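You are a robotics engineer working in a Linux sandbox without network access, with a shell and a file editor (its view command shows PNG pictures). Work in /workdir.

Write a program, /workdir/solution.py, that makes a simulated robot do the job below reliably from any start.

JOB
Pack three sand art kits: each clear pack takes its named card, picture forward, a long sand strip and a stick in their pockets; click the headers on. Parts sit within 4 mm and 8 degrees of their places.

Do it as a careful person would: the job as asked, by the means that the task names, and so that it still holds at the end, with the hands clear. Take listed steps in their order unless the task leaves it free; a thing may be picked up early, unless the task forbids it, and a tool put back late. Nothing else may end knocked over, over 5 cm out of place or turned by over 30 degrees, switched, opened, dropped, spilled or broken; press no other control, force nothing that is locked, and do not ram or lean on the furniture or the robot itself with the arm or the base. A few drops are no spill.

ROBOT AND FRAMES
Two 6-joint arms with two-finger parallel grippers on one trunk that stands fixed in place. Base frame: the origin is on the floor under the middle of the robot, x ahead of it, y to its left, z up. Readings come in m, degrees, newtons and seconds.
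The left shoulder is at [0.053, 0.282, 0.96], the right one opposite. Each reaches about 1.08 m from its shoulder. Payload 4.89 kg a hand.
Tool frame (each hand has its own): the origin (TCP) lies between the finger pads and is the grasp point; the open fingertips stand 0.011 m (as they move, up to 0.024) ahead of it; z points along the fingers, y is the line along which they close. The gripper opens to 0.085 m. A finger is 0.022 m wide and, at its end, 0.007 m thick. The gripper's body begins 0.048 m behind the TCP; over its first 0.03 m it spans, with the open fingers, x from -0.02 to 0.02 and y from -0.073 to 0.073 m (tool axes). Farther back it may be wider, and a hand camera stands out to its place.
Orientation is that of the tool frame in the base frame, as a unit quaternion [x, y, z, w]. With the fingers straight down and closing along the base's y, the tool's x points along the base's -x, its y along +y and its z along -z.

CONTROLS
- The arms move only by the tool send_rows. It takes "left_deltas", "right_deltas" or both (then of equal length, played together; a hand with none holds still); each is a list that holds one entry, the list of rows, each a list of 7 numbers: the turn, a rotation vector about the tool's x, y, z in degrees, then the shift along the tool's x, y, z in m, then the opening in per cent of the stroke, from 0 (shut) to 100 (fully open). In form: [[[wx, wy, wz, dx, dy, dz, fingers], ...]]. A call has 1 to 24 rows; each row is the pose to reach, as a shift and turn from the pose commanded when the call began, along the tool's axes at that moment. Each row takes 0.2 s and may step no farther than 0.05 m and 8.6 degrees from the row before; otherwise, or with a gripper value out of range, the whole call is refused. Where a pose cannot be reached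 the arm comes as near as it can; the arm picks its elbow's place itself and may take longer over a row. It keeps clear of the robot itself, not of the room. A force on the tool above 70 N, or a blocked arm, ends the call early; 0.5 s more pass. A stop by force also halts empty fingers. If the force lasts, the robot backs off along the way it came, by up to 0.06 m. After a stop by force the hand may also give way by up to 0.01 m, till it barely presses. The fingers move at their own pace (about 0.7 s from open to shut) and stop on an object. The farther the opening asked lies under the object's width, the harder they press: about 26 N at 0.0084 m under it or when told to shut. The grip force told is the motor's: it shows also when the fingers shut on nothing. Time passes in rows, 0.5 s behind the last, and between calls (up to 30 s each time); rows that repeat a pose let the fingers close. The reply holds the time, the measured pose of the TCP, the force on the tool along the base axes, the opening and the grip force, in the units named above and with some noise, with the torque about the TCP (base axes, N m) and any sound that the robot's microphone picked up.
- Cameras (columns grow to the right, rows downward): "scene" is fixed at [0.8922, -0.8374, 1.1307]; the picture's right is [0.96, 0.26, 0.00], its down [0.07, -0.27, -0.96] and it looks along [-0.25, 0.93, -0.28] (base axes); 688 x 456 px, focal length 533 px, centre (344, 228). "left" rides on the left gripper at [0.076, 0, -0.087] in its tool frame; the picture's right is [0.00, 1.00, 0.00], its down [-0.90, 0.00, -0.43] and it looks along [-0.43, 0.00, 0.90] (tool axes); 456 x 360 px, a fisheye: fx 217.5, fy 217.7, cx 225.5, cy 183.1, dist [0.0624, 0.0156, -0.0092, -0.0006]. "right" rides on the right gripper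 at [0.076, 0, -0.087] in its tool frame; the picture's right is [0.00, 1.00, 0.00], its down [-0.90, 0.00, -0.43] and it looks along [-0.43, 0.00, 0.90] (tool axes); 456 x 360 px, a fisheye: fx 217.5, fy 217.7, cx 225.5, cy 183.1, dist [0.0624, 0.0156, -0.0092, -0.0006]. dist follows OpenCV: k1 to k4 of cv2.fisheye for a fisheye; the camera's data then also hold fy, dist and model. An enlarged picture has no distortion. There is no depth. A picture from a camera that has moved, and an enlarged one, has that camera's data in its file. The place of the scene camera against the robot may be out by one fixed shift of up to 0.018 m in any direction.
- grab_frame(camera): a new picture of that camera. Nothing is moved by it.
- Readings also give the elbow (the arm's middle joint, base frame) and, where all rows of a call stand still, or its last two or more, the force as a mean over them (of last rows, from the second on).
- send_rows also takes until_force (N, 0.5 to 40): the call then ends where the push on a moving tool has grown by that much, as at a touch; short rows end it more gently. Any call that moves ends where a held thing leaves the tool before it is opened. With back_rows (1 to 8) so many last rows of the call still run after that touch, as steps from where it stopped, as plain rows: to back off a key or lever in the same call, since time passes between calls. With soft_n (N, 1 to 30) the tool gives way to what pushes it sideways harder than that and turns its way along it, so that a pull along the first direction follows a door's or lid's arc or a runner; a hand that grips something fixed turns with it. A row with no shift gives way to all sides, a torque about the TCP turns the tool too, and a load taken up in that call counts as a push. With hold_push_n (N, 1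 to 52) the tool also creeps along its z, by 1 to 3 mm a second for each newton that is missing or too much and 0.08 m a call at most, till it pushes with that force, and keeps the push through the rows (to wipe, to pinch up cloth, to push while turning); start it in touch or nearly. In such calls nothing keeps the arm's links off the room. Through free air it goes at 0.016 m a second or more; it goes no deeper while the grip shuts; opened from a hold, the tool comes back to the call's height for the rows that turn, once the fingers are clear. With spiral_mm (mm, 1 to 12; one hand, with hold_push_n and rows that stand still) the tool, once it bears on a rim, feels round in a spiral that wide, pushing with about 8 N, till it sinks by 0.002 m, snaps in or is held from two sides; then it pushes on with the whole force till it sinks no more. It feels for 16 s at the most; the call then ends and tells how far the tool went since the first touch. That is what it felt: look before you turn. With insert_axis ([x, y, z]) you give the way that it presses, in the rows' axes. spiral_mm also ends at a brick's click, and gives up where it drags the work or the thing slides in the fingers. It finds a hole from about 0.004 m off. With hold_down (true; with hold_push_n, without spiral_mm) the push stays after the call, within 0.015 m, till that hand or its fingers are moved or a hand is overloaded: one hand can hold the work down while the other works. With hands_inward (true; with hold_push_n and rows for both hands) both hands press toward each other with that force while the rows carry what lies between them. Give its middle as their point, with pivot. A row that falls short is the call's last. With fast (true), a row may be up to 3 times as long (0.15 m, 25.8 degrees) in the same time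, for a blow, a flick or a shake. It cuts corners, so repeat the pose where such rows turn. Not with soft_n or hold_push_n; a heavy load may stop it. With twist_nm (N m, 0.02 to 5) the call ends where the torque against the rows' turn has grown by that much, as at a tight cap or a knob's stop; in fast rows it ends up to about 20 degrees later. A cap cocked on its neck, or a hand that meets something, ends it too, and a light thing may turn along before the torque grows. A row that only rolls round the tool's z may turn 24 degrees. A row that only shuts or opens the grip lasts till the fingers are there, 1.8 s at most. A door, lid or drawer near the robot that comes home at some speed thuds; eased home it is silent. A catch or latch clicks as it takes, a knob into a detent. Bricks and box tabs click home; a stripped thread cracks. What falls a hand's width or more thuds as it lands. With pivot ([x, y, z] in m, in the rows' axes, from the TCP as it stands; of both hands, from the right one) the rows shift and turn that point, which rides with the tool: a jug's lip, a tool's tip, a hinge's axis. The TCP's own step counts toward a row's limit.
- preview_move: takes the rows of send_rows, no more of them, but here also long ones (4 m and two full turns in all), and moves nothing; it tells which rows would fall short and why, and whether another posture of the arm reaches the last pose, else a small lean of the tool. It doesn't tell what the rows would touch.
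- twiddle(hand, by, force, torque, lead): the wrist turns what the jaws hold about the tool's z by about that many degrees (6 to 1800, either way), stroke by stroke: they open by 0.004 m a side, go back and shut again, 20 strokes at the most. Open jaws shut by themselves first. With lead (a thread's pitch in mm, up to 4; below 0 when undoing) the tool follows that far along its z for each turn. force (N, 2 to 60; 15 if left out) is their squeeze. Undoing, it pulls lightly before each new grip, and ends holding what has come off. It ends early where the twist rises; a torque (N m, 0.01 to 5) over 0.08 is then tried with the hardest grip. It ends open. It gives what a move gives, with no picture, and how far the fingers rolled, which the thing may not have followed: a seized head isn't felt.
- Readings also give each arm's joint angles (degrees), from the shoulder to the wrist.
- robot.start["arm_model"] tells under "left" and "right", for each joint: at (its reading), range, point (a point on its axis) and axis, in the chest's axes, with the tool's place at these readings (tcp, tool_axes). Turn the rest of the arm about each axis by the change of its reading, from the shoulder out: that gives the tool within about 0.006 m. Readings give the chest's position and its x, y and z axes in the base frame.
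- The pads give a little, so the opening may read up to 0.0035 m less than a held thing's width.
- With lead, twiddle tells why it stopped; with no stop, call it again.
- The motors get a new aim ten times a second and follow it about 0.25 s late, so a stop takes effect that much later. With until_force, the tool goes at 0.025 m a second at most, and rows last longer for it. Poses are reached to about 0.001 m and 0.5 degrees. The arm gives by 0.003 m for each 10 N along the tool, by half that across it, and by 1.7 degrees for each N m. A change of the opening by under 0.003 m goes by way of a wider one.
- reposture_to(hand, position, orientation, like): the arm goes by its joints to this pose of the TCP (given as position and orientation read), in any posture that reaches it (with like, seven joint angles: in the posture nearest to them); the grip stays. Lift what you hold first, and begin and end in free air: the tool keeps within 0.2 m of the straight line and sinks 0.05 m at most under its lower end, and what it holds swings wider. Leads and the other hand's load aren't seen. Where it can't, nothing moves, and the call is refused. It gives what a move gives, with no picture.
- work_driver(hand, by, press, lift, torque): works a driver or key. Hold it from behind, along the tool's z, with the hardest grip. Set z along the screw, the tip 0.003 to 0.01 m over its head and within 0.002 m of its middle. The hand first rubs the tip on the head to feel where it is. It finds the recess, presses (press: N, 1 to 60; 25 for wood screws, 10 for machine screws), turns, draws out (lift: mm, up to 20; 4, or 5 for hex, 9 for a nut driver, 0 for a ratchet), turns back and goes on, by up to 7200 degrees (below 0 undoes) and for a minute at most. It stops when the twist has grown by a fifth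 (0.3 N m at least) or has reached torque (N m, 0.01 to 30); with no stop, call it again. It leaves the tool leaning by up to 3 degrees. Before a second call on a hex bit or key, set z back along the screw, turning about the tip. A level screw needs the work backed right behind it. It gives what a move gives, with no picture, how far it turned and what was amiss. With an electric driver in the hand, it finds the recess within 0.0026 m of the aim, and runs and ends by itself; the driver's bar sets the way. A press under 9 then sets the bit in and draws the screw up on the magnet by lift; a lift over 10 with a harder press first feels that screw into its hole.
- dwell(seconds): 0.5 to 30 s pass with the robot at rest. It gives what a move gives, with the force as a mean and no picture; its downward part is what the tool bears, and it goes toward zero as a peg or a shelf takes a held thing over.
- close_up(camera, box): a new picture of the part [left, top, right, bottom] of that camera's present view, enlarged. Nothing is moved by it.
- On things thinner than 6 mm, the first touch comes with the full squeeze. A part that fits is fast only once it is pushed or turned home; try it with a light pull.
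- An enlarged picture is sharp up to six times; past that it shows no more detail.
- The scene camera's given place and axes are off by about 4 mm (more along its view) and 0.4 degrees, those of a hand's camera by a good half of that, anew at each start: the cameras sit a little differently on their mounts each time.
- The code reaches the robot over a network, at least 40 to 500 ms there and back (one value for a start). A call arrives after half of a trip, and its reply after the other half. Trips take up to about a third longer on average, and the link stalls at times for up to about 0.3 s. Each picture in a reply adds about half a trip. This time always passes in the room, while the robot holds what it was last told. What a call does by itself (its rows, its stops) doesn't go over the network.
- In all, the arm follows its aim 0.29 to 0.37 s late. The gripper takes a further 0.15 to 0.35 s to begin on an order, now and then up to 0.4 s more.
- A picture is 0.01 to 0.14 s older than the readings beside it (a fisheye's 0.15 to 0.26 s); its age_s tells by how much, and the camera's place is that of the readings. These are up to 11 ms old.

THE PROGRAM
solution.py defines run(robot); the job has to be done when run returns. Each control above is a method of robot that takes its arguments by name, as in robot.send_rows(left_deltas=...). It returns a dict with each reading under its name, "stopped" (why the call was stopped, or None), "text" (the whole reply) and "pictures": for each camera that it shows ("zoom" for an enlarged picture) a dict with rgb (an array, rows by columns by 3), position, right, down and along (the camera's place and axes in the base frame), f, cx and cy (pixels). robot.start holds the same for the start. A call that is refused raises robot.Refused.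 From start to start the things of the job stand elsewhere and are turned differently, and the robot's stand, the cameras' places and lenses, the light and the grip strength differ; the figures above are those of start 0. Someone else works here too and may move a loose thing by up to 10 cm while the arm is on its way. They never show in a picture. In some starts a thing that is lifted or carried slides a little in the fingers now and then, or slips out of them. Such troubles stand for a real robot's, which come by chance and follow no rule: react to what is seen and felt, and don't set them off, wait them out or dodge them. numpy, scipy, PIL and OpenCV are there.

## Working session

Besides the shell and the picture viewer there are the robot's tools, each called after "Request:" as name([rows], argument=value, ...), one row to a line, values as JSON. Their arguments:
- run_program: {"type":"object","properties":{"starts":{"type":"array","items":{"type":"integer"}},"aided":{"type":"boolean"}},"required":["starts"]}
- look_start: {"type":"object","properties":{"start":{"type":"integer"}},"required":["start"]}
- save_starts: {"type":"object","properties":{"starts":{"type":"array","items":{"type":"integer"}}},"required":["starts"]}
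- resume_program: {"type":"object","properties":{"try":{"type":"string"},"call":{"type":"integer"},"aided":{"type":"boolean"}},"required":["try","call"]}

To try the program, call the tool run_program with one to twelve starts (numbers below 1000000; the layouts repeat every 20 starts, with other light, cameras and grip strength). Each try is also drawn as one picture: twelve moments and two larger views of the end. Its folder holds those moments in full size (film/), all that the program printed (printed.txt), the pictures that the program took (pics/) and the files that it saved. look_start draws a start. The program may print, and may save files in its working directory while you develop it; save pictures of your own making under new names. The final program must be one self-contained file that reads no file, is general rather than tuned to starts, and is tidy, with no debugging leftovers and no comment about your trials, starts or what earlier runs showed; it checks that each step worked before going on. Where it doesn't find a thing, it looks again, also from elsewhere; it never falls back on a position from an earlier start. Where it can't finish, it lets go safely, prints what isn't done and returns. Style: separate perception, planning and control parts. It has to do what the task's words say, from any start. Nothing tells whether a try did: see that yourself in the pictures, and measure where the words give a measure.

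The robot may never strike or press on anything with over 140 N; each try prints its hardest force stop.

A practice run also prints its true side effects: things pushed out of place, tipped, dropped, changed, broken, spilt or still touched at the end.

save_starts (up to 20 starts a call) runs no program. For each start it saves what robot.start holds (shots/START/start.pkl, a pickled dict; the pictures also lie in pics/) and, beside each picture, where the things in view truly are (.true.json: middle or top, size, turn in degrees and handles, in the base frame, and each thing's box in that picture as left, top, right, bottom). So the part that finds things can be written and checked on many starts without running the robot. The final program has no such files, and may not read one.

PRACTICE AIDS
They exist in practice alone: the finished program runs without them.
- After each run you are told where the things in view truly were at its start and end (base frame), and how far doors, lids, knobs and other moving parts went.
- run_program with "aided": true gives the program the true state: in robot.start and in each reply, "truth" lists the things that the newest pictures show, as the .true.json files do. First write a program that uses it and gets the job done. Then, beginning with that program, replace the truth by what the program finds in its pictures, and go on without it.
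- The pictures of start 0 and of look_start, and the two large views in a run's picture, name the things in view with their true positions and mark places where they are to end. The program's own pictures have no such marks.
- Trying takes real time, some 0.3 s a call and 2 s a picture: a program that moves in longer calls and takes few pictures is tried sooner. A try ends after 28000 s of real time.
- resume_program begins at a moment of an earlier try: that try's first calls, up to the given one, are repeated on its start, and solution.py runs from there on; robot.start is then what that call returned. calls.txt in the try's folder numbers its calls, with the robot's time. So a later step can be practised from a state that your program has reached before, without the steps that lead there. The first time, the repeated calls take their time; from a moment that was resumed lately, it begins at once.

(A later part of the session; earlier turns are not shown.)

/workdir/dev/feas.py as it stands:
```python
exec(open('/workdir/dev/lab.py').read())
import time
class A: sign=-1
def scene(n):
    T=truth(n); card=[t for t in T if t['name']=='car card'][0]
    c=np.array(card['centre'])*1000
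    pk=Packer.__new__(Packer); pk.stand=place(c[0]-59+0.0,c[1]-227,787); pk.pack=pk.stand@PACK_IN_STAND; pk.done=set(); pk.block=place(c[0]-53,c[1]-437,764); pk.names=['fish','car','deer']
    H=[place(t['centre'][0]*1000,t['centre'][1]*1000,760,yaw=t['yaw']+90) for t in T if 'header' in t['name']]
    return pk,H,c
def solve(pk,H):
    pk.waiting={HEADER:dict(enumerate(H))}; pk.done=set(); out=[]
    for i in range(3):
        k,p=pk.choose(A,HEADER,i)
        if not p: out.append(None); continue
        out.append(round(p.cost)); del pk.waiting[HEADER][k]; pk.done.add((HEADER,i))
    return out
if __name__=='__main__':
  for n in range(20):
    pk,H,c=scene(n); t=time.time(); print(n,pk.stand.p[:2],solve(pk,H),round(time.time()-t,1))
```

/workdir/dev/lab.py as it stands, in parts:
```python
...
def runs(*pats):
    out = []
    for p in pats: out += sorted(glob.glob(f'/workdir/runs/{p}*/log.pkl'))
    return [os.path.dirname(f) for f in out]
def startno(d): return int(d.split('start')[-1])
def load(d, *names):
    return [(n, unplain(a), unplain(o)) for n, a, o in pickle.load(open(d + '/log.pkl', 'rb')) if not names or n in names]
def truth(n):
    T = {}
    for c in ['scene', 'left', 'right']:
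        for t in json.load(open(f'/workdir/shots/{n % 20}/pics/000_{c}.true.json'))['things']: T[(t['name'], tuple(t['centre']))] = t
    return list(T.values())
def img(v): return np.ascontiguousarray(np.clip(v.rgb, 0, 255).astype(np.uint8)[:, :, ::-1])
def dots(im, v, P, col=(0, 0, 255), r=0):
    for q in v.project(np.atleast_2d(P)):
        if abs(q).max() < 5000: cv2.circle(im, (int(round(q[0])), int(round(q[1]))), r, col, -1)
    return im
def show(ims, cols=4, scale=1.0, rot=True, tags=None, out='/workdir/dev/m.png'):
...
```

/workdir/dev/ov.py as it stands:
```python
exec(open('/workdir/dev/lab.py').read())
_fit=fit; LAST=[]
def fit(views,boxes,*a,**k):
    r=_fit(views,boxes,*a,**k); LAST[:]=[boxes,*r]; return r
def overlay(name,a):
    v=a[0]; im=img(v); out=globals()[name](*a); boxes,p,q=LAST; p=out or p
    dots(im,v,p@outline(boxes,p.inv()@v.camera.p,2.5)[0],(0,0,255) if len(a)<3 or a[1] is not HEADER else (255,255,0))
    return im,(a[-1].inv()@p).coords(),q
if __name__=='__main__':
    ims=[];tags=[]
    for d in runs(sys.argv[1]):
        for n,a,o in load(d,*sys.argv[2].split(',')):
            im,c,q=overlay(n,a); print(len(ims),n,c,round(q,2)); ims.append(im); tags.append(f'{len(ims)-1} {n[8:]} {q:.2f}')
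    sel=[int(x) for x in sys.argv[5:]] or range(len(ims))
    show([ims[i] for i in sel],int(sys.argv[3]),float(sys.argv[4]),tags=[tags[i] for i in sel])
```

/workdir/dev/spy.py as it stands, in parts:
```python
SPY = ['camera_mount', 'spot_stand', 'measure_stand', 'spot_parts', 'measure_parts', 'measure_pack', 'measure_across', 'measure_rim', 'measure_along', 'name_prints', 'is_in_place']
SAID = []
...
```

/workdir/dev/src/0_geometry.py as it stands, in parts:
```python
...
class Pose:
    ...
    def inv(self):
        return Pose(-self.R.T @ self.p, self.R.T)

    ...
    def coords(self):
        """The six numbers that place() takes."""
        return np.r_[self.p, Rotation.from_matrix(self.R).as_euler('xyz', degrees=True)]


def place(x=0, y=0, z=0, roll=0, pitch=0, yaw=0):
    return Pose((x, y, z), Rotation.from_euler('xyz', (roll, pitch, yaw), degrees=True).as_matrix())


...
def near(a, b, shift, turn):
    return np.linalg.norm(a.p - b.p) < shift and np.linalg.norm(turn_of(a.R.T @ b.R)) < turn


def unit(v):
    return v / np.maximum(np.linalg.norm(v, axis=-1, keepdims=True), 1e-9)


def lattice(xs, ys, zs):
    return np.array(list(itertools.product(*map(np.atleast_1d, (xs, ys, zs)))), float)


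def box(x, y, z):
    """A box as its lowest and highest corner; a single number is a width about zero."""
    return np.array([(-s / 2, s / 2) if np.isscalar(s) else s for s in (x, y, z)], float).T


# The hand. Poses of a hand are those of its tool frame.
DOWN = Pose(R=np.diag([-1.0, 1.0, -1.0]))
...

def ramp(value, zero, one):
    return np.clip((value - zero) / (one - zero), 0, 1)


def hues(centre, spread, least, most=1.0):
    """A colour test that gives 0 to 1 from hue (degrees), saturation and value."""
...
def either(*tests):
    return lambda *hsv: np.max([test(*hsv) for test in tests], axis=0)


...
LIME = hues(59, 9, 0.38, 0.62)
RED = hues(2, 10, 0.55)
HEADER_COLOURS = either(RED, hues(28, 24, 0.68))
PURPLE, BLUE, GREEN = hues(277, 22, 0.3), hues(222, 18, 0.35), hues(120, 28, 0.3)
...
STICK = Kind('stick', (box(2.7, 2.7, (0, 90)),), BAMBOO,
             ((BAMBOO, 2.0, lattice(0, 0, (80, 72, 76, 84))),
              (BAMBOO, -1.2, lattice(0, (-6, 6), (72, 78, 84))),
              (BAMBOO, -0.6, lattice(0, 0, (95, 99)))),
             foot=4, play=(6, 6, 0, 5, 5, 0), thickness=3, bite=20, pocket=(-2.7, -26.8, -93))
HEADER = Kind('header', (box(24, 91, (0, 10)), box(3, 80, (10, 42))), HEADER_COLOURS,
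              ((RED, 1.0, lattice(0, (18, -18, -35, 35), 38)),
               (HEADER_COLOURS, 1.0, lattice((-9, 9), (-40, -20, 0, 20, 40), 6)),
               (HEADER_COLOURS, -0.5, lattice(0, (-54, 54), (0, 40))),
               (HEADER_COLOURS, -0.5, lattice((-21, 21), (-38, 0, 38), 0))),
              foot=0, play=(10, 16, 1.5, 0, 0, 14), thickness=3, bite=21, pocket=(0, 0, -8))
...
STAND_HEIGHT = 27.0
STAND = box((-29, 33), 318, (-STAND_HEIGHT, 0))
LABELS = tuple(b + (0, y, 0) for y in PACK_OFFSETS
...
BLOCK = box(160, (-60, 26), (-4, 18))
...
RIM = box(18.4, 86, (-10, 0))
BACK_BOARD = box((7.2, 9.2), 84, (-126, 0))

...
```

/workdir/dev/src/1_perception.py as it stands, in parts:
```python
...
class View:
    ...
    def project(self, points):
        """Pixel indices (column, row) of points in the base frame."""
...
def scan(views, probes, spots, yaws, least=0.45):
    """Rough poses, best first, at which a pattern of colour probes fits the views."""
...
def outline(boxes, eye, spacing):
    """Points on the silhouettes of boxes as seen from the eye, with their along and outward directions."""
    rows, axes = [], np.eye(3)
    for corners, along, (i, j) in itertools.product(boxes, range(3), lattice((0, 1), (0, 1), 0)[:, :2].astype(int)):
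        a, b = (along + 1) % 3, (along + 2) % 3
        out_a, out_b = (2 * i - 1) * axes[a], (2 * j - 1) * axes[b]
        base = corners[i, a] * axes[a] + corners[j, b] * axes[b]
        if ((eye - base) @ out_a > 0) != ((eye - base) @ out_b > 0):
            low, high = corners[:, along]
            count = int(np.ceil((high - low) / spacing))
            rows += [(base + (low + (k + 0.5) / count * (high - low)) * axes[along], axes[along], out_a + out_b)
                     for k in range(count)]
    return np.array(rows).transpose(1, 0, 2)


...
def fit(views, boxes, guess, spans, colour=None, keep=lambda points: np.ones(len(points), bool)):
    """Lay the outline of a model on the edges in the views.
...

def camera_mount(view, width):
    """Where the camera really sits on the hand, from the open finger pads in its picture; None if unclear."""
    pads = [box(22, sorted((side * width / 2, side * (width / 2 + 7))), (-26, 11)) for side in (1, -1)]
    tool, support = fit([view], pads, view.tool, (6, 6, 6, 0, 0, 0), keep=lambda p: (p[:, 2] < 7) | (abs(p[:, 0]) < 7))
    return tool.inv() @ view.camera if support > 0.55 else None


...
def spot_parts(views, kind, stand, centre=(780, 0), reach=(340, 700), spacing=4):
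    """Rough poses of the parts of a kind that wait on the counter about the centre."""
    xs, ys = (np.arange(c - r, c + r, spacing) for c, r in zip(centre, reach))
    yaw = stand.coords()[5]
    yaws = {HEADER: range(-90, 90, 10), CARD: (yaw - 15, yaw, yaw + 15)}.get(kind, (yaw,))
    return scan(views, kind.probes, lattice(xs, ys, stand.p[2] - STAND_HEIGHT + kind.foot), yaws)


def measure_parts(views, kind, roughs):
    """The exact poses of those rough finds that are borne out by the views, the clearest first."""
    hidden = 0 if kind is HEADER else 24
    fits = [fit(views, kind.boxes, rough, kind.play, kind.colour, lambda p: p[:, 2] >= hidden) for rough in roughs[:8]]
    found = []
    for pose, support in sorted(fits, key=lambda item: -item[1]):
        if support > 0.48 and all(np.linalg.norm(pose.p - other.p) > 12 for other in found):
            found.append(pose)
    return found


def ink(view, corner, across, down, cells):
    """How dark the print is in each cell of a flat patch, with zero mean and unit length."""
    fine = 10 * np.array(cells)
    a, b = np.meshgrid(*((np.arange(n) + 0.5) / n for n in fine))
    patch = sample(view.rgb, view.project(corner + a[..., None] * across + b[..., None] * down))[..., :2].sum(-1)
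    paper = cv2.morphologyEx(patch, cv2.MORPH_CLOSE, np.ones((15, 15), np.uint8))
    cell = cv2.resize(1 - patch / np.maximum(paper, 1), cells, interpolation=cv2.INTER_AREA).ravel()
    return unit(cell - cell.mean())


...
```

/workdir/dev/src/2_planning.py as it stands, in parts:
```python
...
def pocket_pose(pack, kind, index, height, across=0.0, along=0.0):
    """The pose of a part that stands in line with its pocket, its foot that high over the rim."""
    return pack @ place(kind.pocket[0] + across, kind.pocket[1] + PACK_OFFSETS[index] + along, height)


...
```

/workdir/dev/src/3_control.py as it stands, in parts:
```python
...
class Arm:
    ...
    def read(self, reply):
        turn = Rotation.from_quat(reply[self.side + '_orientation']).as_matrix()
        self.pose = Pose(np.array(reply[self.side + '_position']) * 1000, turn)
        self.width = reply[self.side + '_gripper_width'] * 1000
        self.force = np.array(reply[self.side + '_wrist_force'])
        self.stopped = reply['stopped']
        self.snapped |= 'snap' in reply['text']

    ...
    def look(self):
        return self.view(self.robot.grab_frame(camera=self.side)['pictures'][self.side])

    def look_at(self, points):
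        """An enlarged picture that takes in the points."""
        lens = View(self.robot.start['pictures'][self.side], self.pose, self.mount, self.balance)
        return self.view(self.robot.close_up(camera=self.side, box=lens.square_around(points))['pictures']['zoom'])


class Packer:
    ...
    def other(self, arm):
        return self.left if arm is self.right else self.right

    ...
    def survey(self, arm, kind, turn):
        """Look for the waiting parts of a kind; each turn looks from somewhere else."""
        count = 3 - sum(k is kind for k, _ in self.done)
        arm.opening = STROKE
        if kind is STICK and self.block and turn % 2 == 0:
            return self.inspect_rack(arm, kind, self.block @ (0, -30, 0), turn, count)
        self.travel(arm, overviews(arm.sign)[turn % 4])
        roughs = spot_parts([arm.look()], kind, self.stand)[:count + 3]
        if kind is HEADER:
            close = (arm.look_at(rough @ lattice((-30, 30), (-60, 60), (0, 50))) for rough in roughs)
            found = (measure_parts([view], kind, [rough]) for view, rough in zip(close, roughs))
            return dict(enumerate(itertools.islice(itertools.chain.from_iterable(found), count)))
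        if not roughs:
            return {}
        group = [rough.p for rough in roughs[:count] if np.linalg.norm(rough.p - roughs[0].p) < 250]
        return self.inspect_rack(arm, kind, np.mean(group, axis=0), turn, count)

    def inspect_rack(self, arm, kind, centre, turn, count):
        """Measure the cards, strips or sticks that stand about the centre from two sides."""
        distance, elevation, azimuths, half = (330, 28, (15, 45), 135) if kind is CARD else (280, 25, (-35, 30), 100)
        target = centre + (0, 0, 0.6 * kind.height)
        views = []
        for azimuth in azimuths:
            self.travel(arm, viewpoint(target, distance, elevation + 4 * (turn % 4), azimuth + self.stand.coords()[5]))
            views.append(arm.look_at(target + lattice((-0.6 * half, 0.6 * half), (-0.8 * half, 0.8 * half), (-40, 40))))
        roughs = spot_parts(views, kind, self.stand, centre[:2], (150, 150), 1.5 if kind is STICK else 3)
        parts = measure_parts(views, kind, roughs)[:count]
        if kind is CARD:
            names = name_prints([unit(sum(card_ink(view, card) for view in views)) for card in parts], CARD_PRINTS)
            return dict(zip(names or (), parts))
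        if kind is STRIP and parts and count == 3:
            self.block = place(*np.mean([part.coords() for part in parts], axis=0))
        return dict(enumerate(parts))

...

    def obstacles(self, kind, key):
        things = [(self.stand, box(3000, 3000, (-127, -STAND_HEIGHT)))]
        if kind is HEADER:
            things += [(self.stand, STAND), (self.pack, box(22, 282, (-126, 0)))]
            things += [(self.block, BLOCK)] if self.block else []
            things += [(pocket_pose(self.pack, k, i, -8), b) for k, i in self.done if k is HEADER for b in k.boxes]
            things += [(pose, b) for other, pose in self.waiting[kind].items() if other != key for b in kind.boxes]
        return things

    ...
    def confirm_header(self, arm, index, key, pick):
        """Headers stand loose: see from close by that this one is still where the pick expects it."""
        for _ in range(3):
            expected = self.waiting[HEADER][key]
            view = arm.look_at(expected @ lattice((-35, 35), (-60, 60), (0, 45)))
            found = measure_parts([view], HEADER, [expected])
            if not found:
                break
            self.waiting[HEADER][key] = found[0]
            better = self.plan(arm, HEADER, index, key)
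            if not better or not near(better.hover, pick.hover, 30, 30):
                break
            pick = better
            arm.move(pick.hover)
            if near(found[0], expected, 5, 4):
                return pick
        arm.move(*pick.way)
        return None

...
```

View /workdir/dev/m.png

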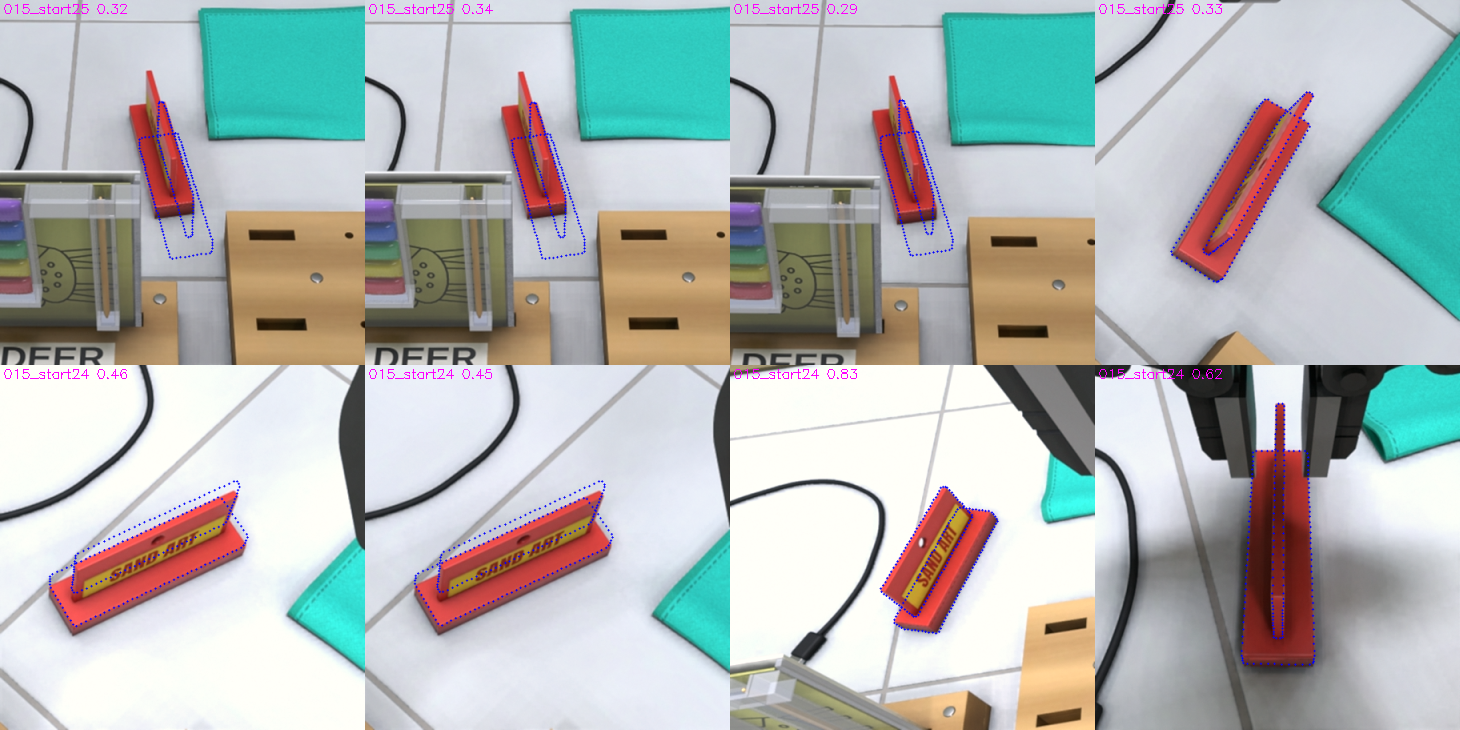

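```bash
cd /workdir/dev; python3 - <<'E'
def sub(f, a, b):
    s=open(f).read(); assert s.count(a)>=1, (f,a); s=s.replace(a,b,1); open(f,'w').write(s)
G,P,L,C=['src/'+x for x in ('0_geometry.py','1_perception.py','2_planning.py','3_control.py')]
sub(G,"RED = hues(2, 10, 0.55)\nHEADER_COLOURS = either(RED, hues(28, 24, 0.68))","RED = hues(0, 11, 0.36)\nHEADER_COLOURS = either(RED, hues(28, 24, 0.64))")
sub(G,"# The hand. Poses",'''def pierces(eye, points, corners):
    """For each point whether the line from the eye through it meets a box."""
    rays = np.asarray(points) - eye
    crossings = (corners[:, None] - eye) / np.where(np.abs(rays) < 1e-9, 1e-9, rays)
    return crossings.min(0).max(-1) < crossings.max(0).min(-1)


# The hand. Poses''')
sub(G,"BACK_BOARD = box(","CAPPED_PACKS = box(26, 290, (-126, 38))\nBACK_BOARD = box(")
sub(P,'''    """Points on the silhouettes of boxes as seen from the eye, with their along and outward directions."""''','''    """Points on the silhouette of boxes as seen from the eye, with their along and outward directions."""''')
sub(P,"""    return np.array(rows).transpose(1, 0, 2)""","""    rows = np.array(rows)
    inner = np.any([pierces(eye, rows[:, 0] + 0.2 * rows[:, 2], corners) for corners in boxes], axis=0)
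    return rows[~inner].transpose(1, 0, 2)""")
sub(P,'''def ink(''','''def measure_header(view, rough):
    """The exact pose of a header that stands on the counter near a rough find; None if none does."""
    best, support = None, 0.6
    for along, turn in ((0, 0), (26, 0), (-26, 0), (0, 22), (0, -22)):
        seen, share = fit([view], HEADER.boxes, rough @ place(y=along, yaw=turn), HEADER.play, HEADER.colour)
        if share > support:
            best, support = seen, share
        if support > 0.8:
            break
    return best


def ink(''')
sub(P,'''    hidden = 0 if kind is HEADER else 24
    fits = [fit(views, kind.boxes, rough, kind.play, kind.colour, lambda p: p[:, 2] >= hidden) for rough in roughs[:8]]''','''    fits = [fit(views, kind.boxes, rough, kind.play, kind.colour, lambda p: p[:, 2] >= 24) for rough in roughs[:8]]''')
sub(P,'"""The exact poses of those rough finds that are borne out by the views, the clearest first."""','"""The exact poses of the cards, strips or sticks in a rack that the views bear out, the clearest first."""')
E
cat > t1.py <<'E'
exec(open('/workdir/dev/ov.py').read().split("if __name__")[0])
import time
R=[]
for d in runs('014','015'):
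    T=[place(*np.array(t['centre'][:2])*1000,760,yaw=t['yaw']+90) for t in truth(startno(d)) if 'header' in t['name']]
    out=[]
    for k,(n,a,o) in enumerate(load(d,'measure_parts')):
        if a[1] is HEADER:
            v=a[0][0]; r=a[2][0]; t=min(T,key=lambda t:np.linalg.norm(t.p-r.p)); dist=np.linalg.norm(t.p-r.p)
            p=measure_header(v,r); q=p and fit([v],HEADER.boxes,p,(1,1,1,0,0,1),HEADER.colour)[1]
            e=p and np.linalg.norm(p.p-t.p); close=np.linalg.norm(v.camera.p-r.p)<250
            if p or dist<45: out.append(f"{'c' if close else ''}{q:.2f}/{e:.0f}" if p else f'[{k}:miss{"c" if close else ""}]')
    print(d[-7:],' '.join(out))
E
python3 t1.py
```

```text
_start0 1.00/1 1.00/1 1.00/1 c0.92/3 c0.90/1 c0.80/2
start15 0.92/1 1.00/2 0.74/1 [6:miss] c0.90/1 c0.84/2 1.00/1 c0.90/2
start16 1.00/2 0.95/1 1.00/2 [6:missc] 1.00/81 0.96/1 1.00/2 c0.91/78 c0.88/2 c0.92/1
start18 1.00/3 [4:miss] 0.80/1 c0.86/3 c0.83/2 0.64/445 [10:miss] c0.73/1
start20 1.00/1 1.00/1 1.00/86 c0.92/85 c0.92/1 c0.80/2
start21 1.00/2 0.87/2 0.74/1 c0.80/2 c0.70/2 0.70/1 0.71/603 0.95/1 c0.91/2
start22 1.00/4 1.00/3 0.99/2 c0.81/1 c0.88/1 c0.87/1
start23 1.00/3 0.98/2 1.00/2 c0.90/2 1.00/2 1.00/2 0.93/2 c0.88/3 c0.88/2 c0.89/1
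start24 0.99/1 [4:miss] 0.79/2 c0.91/1 0.99/1 [10:miss] 0.99/3 0.96/2 c0.83/2 0.97/2 0.69/278 1.00/3 c0.90/2
start25 1.00/2 0.81/2 1.00/2 c0.92/2 1.00/2 1.00/3 0.84/2 c0.85/3 c0.79/2 0.91/2 0.92/1 0.68/270 0.64/386 [23:miss] 0.47/305 1.00/1 0.87/2
start26 0.93/1 0.79/2 1.00/2 c0.82/3 c0.81/2 c0.87/2
start27 1.00/2 1.00/3 0.82/2 c0.93/2 c0.85/2 c0.83/1
start28 1.00/1 0.93/1 1.00/1 [6:missc] 1.00/1 1.00/1 0.98/55 c0.83/55 c0.90/3 c0.88/1
start29 1.00/2 0.99/2 1.00/3 c0.85/2 c0.89/2 c0.79/2
start30 1.00/2 0.98/2 0.99/2 c0.82/2 c0.84/1 [10:miss] 1.00/2 c0.88/2
start31 1.00/2 0.89/1 0.98/1 c0.89/2 c0.91/2 0.98/1 0.67/359 0.64/316 0.96/1 c0.82/2
```

```bash
cd /workdir/dev; cat > t1.py <<'E'
exec(open('/workdir/dev/ov.py').read().split("if __name__")[0])
ims=[];tags=[]
for d,ks in (('014_start15',[6]),('014_start18',[4,10]),('015_start24',[4,10]),('015_start25',[23]),('015_start30',[10])):
    L=load(runs(d)[0],'measure_parts')
    for k in ks:
        n,a,o=L[k]; v=a[0][0]; p,q=fit([v],HEADER.boxes,a[2][0],HEADER.play,HEADER.colour)
        im=img(v); dots(im,v,p@outline(HEADER.boxes,p.inv()@v.camera.p,2.5)[0],(255,0,0),1); ims.append(im); tags.append(f'{d} {q:.2f}')
show(ims,7,0.52,tags=tags)
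E
python3 t1.py
```

```text
(no output)
```

View /workdir/dev/m.png

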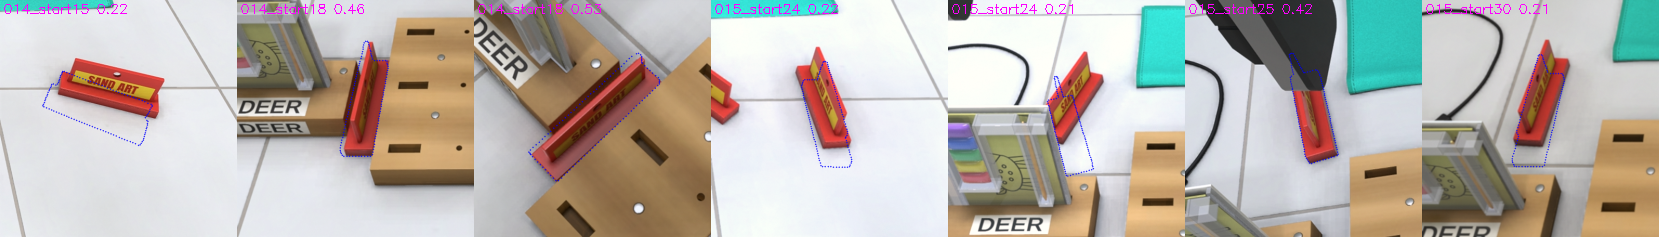

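```bash
cd /workdir/dev; python3 - <<'E'
def sub(f, a, b):
    s=open(f).read(); assert s.count(a)>=1, (f,a); s=s.replace(a,b,1); open(f,'w').write(s)
G,P,L,C=['src/'+x for x in ('0_geometry.py','1_perception.py','2_planning.py','3_control.py')]
sub(G,'''def pierces(eye, points, corners):
    """For each point whether the line from the eye through it meets a box."""
    rays = np.asarray(points) - eye
    crossings = (corners[:, None] - eye) / np.where(np.abs(rays) < 1e-9, 1e-9, rays)
    return crossings.min(0).max(-1) < crossings.max(0).min(-1)
''','''def pierces(eye, points, corners, reach=np.inf):
    """For each point whether the ray from the eye through it meets a box; a reach of 1 ends at the point."""
    rays = points - eye
    crossings = (corners[:, None] - eye) / np.where(np.abs(rays) < 1e-9, 1e-9, rays)
    return crossings.min(0).max(-1) < np.minimum(crossings.max(0).min(-1), reach)
''')
s=open(P).read(); i=s.index('def measure_header'); j=s.index('def ink(')
s=s[:i]+'''def in_sight(view, points, blockers):
    """For each point whether none of the blockers (pose, box) hides it."""
    hidden = [pierces(pose.inv() @ view.camera.p, pose.inv() @ points, corners, 1) for pose, corners in blockers]
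    return ~np.any(hidden, axis=0)


def measure_header(view, rough, blockers):
    """The exact pose of a header that stands on the counter near a rough find; None if none does."""
    nearby = np.arange(-45, 46, 3)
    fits = []
    for guess in (rough, *scan([view], HEADER.probes, rough.p + lattice(nearby, nearby, 0), range(-90, 90, 6))[:2]):
        def keep(points):
            return in_sight(view, guess @ points, blockers)
        if keep(outline(HEADER.boxes, guess.inv() @ view.camera.p, 3)[0]).mean() > 0.45:
            fits.append(fit([view], HEADER.boxes, guess, HEADER.play, HEADER.colour, keep))
    seen, support = max(fits, key=lambda item: item[1], default=(None, 0))
    return seen if support > 0.65 else None


'''+s[j:]
s=s.replace('''def camera_mount(view, width):
    """Where the camera really sits on the hand, from the open finger pads in its picture; None if unclear."""
    pads = [box(22, sorted((side * width / 2, side * (width / 2 + 7))), (-26, 11)) for side in (1, -1)]
''','''def camera_mount(view, width):
    """Where the camera really sits on the hand, from the open finger pads in its picture; None if unclear."""
    pads = [box(22, sorted((side * width / 2, side * (width / 2 + 7))), (-26, 11)) for side in (1, -1)]
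''')
open(P,'w').write(s)
s=open(C).read()
i=s.index("        roughs = spot_parts([arm.look()], kind, self.stand)"); j=s.index("        if not roughs:")
s=s[:i]+'''        view = arm.look()
        roughs = spot_parts([view], kind, self.stand)
        roughs = [rough for rough in roughs if in_sight(view, rough @ lattice(0, 0, 20), [(self.pack, CAPPED_PACKS)])]
        if kind is HEADER:
            found = []
            for rough in roughs[:count + 2]:
                header = len(found) < count and self.inspect_header(arm, rough)
                if header and all(np.linalg.norm(header.p - other.p) > 15 for other in found):
                    found.append(header)
            return dict(enumerate(found))
'''+s[j:]
s=s.replace('''    def inspect_rack(''','''    def inspect_header(self, arm, rough):
        view = arm.look_at(rough @ lattice((-35, 35), (-70, 70), (0, 50)))
        return measure_header(view, rough, self.fixtures() + [(arm.pose, corners) for corners in finger_boxes(arm.width)])

    def inspect_rack(''')
s=s.replace('''            view = arm.look_at(expected @ lattice((-35, 35), (-60, 60), (0, 45)))
            found = measure_parts([view], HEADER, [expected])
''','''            found = self.inspect_header(arm, expected)
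''').replace("self.waiting[HEADER][key] = found[0]","self.waiting[HEADER][key] = found").replace("near(found[0], expected, 5, 4)","near(found, expected, 6, 4)")
s=s.replace('''    def obstacles(self, kind, key):
        things = [(self.stand, box(3000, 3000, (-127, -STAND_HEIGHT)))]
        if kind is HEADER:
            things += [(self.stand, STAND), (self.pack, box(22, 282, (-126, 0)))]
            things += [(self.block, BLOCK)] if self.block else []
            things += [(pocket_pose(self.pack, k, i, -8), b) for k, i in self.done if k is HEADER for b in k.boxes]
''','''    def fixtures(self):
        """The stand, the packs with the headers that are on, and the block, each as pose and box."""
        things = [(self.stand, STAND), (self.pack, PACKS)] + ([(self.block, BLOCK)] if self.block else [])
        return things + [(pocket_pose(self.pack, k, i, k.pocket[2]), b) for k, i in self.done if k is HEADER for b in k.boxes]

    def obstacles(self, kind, key):
        things = [(self.stand, COUNTER)]
        if kind is HEADER:
            things += self.fixtures()
''')
s=s.replace("[(self.pack, CAPPED_PACKS)]","self.fixtures()")
open(C,'w').write(s)
sub(G,"CAPPED_PACKS = box(26, 290, (-126, 38))","PACKS = box(22, 282, (-126, 0))")
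sub(G,"STAND = box(","COUNTER = box(3000, 3000, (-127, -STAND_HEIGHT))\nSTAND = box(")
sub(G,"def ramp(",'''def finger_boxes(opening):
    return [box(24, sorted((side * opening / 2, side * (opening / 2 + 24))), (-50, 24 - 0.15 * opening)) for side in (1, -1)]


def ramp(''')
sub('spy.py',"'measure_parts',","'measure_parts', 'measure_header',")
E
cat > t1.py <<'E'
exec(open('/workdir/dev/feas.py').read().split("if __name__")[0])
_fit=fit; Q=[]
def fit(*a,**k):
    r=_fit(*a,**k); Q.append(r[1]); return r
for d in runs('014','015'):
    pk,T,c=scene(startno(d)); out=[]; t0=time.time(); cnt=0
    for k,(n,a,o) in enumerate(load(d,'measure_parts')):
        if a[1] is HEADER:
            v=a[0][0]; r=a[2][0]; t=min(T,key=lambda t:np.linalg.norm(t.p-r.p)); dist=np.linalg.norm(t.p-r.p); close=np.linalg.norm(v.camera.p-r.p)<250
            pk.done={(HEADER,0),(HEADER,1)} if dist>100 else set()
            if not in_sight(v,r@lattice(0,0,20),pk.fixtures()): 
                if dist<45: out.append('hid')
                continue
            Q.clear(); p=measure_header(v,r,pk.fixtures()+[(v.tool,b) for b in finger_boxes(13 if close else 85)]); cnt+=1
            e=p and np.linalg.norm(p.p-t.p)
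            out.append(f"{'c' if close else ''}{max(Q):.2f}/{e:.0f}" if p else f'[{k}:miss{"c" if close else ""} {max(Q,default=0):.2f} {dist:.0f}]')
    print(d[-7:],' '.join(out), round((time.time()-t0)/cnt,1))
E
python3 t1.py
```

```text
_start0 1.00/1 1.00/1 1.00/1 c0.96/1 c0.99/1 c0.93/2 0.5
start15 0.92/1 1.00/2 0.87/1 1.00/2 c0.99/1 c0.86/3 1.00/1 c0.93/2 0.5
start16 1.00/2 0.95/1 1.00/2 [6:missc 0.43 2] 1.00/81 0.97/1 1.00/2 c0.93/78 c0.92/2 c0.99/1 0.5
start18 1.00/3 0.99/2 0.82/1 c0.87/3 c0.97/2 0.97/2 c0.90/1 0.4
start20 1.00/1 1.00/1 1.00/86 c0.93/85 c1.00/1 c0.93/2 0.4
start21 1.00/2 0.88/2 0.75/1 c0.92/2 c0.81/2 0.71/1 0.96/1 c0.99/2 0.5
start22 1.00/4 1.00/3 1.00/2 c0.92/2 c0.95/1 c0.94/2 0.5
start23 1.00/3 0.98/2 1.00/2 c0.97/2 1.00/2 1.00/2 0.96/2 c0.94/3 c0.96/2 c0.99/1 0.7
start24 0.99/1 0.98/2 0.99/2 c1.00/1 0.98/2 0.98/2 0.99/3 0.93/2 c0.94/1 0.96/2 1.00/3 c1.00/2 0.6
start25 1.00/2 0.82/2 1.00/2 1.00/2 c0.99/2 1.00/2 1.00/3 0.87/2 1.00/2 c0.97/3 c0.91/2 0.90/2 0.92/1 [23:miss 0.65 16] 1.00/1 0.87/2 0.6
start26 0.93/1 0.79/2 1.00/2 c0.92/3 c0.93/2 c0.99/2 0.7
start27 1.00/2 1.00/3 0.83/2 c0.93/2 c0.92/2 c0.88/1 0.6
start28 1.00/1 0.93/1 1.00/1 c1.00/55 1.00/1 1.00/1 0.98/55 c0.99/55 c0.99/2 c1.00/1 0.5
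start29 1.00/2 1.00/2 1.00/3 c0.94/2 c0.97/1 c0.94/2 0.5
start30 1.00/2 0.97/2 0.99/2 c0.95/2 c0.96/1 0.99/2 1.00/2 c0.98/3 0.5
start31 1.00/2 0.88/1 0.98/1 c0.99/2 c0.97/4 0.98/1 0.97/1 c0.98/1 0.6
```

```bash
cd /workdir/dev; cat > t1.py <<'E'
exec(open('/workdir/dev/feas.py').read().split("if __name__")[0])
ims=[]
for d in runs('014','015'):
    out=[]
    for k,(n,a,o) in enumerate(load(d,'measure_parts')):
        if a[1] is not HEADER:
            views,kind,roughs=a
            T=[np.array(t['centre'][:2])*1000 for t in truth(startno(d)) if kind.name in t['name']]
            F=[fit(views, kind.boxes, r, kind.play, kind.colour, lambda p: p[:, 2] >= 24) for r in roughs[:8]]
            real=[q for p,q in F if min(np.linalg.norm((p@(0,0,kind.height/2))[:2]-t) for t in T)<4]; ghost=[q for p,q in F if min(np.linalg.norm((p@(0,0,kind.height/2))[:2]-t) for t in T)>=4]
            out.append(f"{kind.name} {len(real)}:{min(real):.2f}|{max(ghost,default=0):.2f}")
            if kind is STICK and startno(d)==26 and not ims:
                for v in views:
                    im=img(v)
                    for p,q in F:
                        dots(im,v,p@lattice(0,0,np.arange(24,90,3)),(255,0,0),1); x=v.project(p@(0,0,95)); print(p.coords(),round(q,2))
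                    ims.append(im)
    print(d[-7:],'  '.join(out))
show(ims,2,1.2)
E
python3 t1.py | awk '!s[$0]++'
```

```text
_start0 card 4:0.94|0.36  strip 4:0.86|0.00  strip 3:0.68|0.00  stick 3:0.82|0.56
start15 card 5:0.90|0.41  strip 3:0.93|0.59  stick 4:0.79|0.60
start16 card 5:0.96|0.40  strip 3:0.87|0.00  stick 3:0.71|0.54
start18 card 3:0.99|0.36  strip 4:0.84|0.33  stick 3:0.77|0.62
start20 card 4:0.99|0.39  strip 4:0.83|0.59  stick 3:0.81|0.57
start21 card 6:0.96|0.00  strip 5:0.86|0.00  stick 3:0.69|0.56
start22 card 4:0.96|0.37  strip 5:0.48|0.00  stick 3:0.81|0.78
start23 card 5:0.94|0.41  strip 4:0.74|0.54  stick 4:0.76|0.74
start24 card 6:0.98|0.00  strip 4:0.81|0.00  stick 3:0.76|0.74
start25 card 5:0.95|0.43  strip 4:0.87|0.00  stick 3:0.69|0.42
[ 772.05 -137.38  763.51    2.31    2.09   -0.29] 0.98
[ 712.23 -136.98  763.51    2.37    1.95   -0.29] 0.79
[ 652.33 -136.62  763.52    2.53    2.03   -0.29] 0.75
[ 639.4  -122.58  763.42    0.25    0.13   -0.29] 0.32
[ 615.49 -100.03  763.51   -2.72   -1.46   -0.29] 0.23
[ 706.46 -162.25  763.51    2.91   -1.2    -0.29] 0.25
[ 674.11 -160.53  763.43   -0.54   -0.55   -0.29] 0.47
[ 745.98 -121.44  763.5     2.17    1.87   -0.29] 0.76
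start26 card 4:0.97|0.35  strip 6:0.48|0.00  stick 3:0.75|0.76  stick 2:0.75|0.40
start27 card 5:0.97|0.43  strip 4:0.80|0.00  stick 3:0.80|0.46
start28 card 6:0.92|0.42  strip 4:0.86|0.60  stick 4:0.76|0.54
start29 card 6:0.91|0.00  strip 4:0.80|0.00  stick 3:0.79|0.76
start30 card 5:0.97|0.40  strip 4:0.55|0.00  stick 3:0.67|0.50
start31 card 4:0.97|0.50  strip 5:0.85|0.00  stick 3:0.82|0.77
```

View /workdir/dev/m.png

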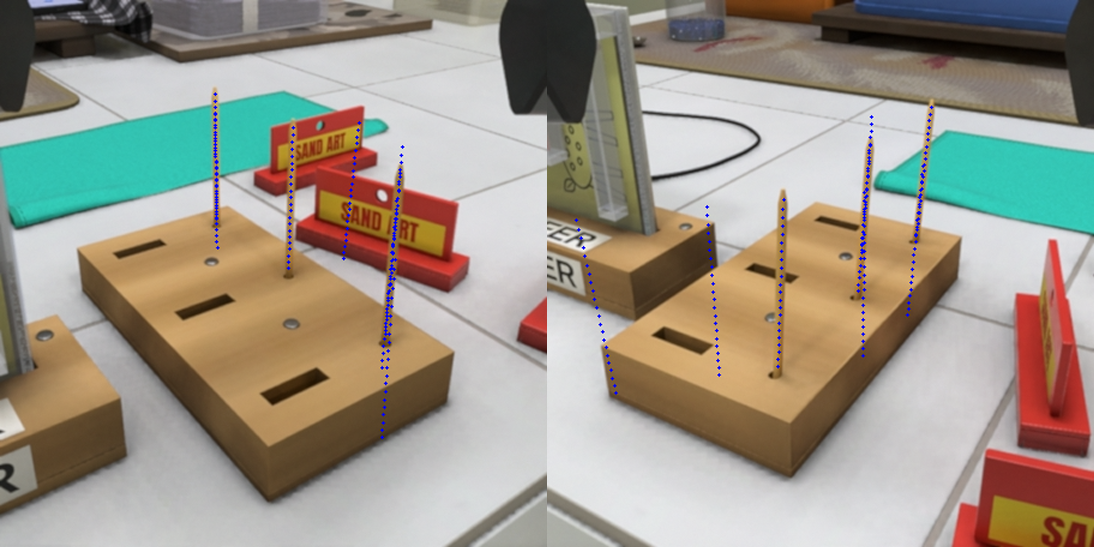

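```bash
cd /workdir/dev; python3 - <<'E'
def sub(f, a, b):
    s=open(f).read(); assert s.count(a)>=1, (f,a); s=s.replace(a,b,1); open(f,'w').write(s)
G,P,L,C=['src/'+x for x in ('0_geometry.py','1_perception.py','2_planning.py','3_control.py')]
sub(P,'''    found = []
    for pose, support in sorted(fits, key=lambda item: -item[1]):
        if support > 0.48 and all(np.linalg.norm(pose.p - other.p) > 12 for other in found):''','''
    def distinct(a, b):     # neither the same place nor the same line of sight
        rays = [[unit((pose @ (0, 0, 0.7 * kind.height) - view.camera.p)[:2]) for pose in (a, b)] for view in views]
        return np.linalg.norm(a.p - b.p) > 12 and all(np.linalg.norm(p - q) > 0.01 for p, q in rays)

    found = []
    for pose, support in sorted(fits, key=lambda item: -item[1]):
        if support > 0.55 and all(distinct(pose, other) for other in found):''')
E
cat > t1.py <<'E'
exec(open('/workdir/dev/feas.py').read().split("if __name__")[0])
for d in runs('014','015'):
    out=[]
    for k,(n,a,o) in enumerate(load(d,'measure_parts')):
        if a[1] is not HEADER:
            views,kind,roughs=a
            T=[np.array(t['centre'][:2])*1000 for t in truth(startno(d)) if kind.name in t['name']]
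            out.append(kind.name+' '+','.join(f"{min(np.linalg.norm((p@(0,0,kind.height/2))[:2]-t) for t in T):.0f}" for p in measure_parts(*a)))
    print(d[-7:],'  '.join(out),end=' | ')
E
python3 t1.py; ./build.sh spy.py; rm -rf ../runs/01[45]*/pics; df -h /workdir | tail -1
```

```text
_start0 card 1,1,1  strip 0,0,0  strip 0,1  stick 0,0,0 | start15 card 1,0,1  strip 0,0,0  stick 0,0,0 | start16 card 1,1,1  strip 1,1,1  stick 0,0,0 | start18 card 1,1,1  strip 1,1,1  stick 1,1,1 | start20 card 0,0,0  strip 0,1,1  stick 0,0,0 | start21 card 0,0,1  strip 1,0,1  stick 1,1,1 | start22 card 0,0,0  strip 0,0,0  stick 1,0,0 | start23 card 0,1,1  strip 0,1,0  stick 1,1,1 | start24 card 1,1,1  strip 0,1,1  stick 0,1,0 | start25 card 0,0,0  strip 1,0,1  stick 1,1,1 | start26 card 1,1,1  strip 0,1,1  stick 0,0,0  stick 1,1 | start27 card 1,1,1  strip 1,1,1  stick 1,1,1 | start28 card 1,1,1  strip 0,1,0  stick 0,0,0 | start29 card 1,1,1  strip 1,1,1  stick 1,1,1 | start30 card 0,0,0  strip 1,0,0  stick 1,1,1 | start31 card 0,1,0  strip 1,1,1  stick 1,1,1 | 1226 ../solution.py
/dev/vda        252G  2.1G   80G   3% /
```

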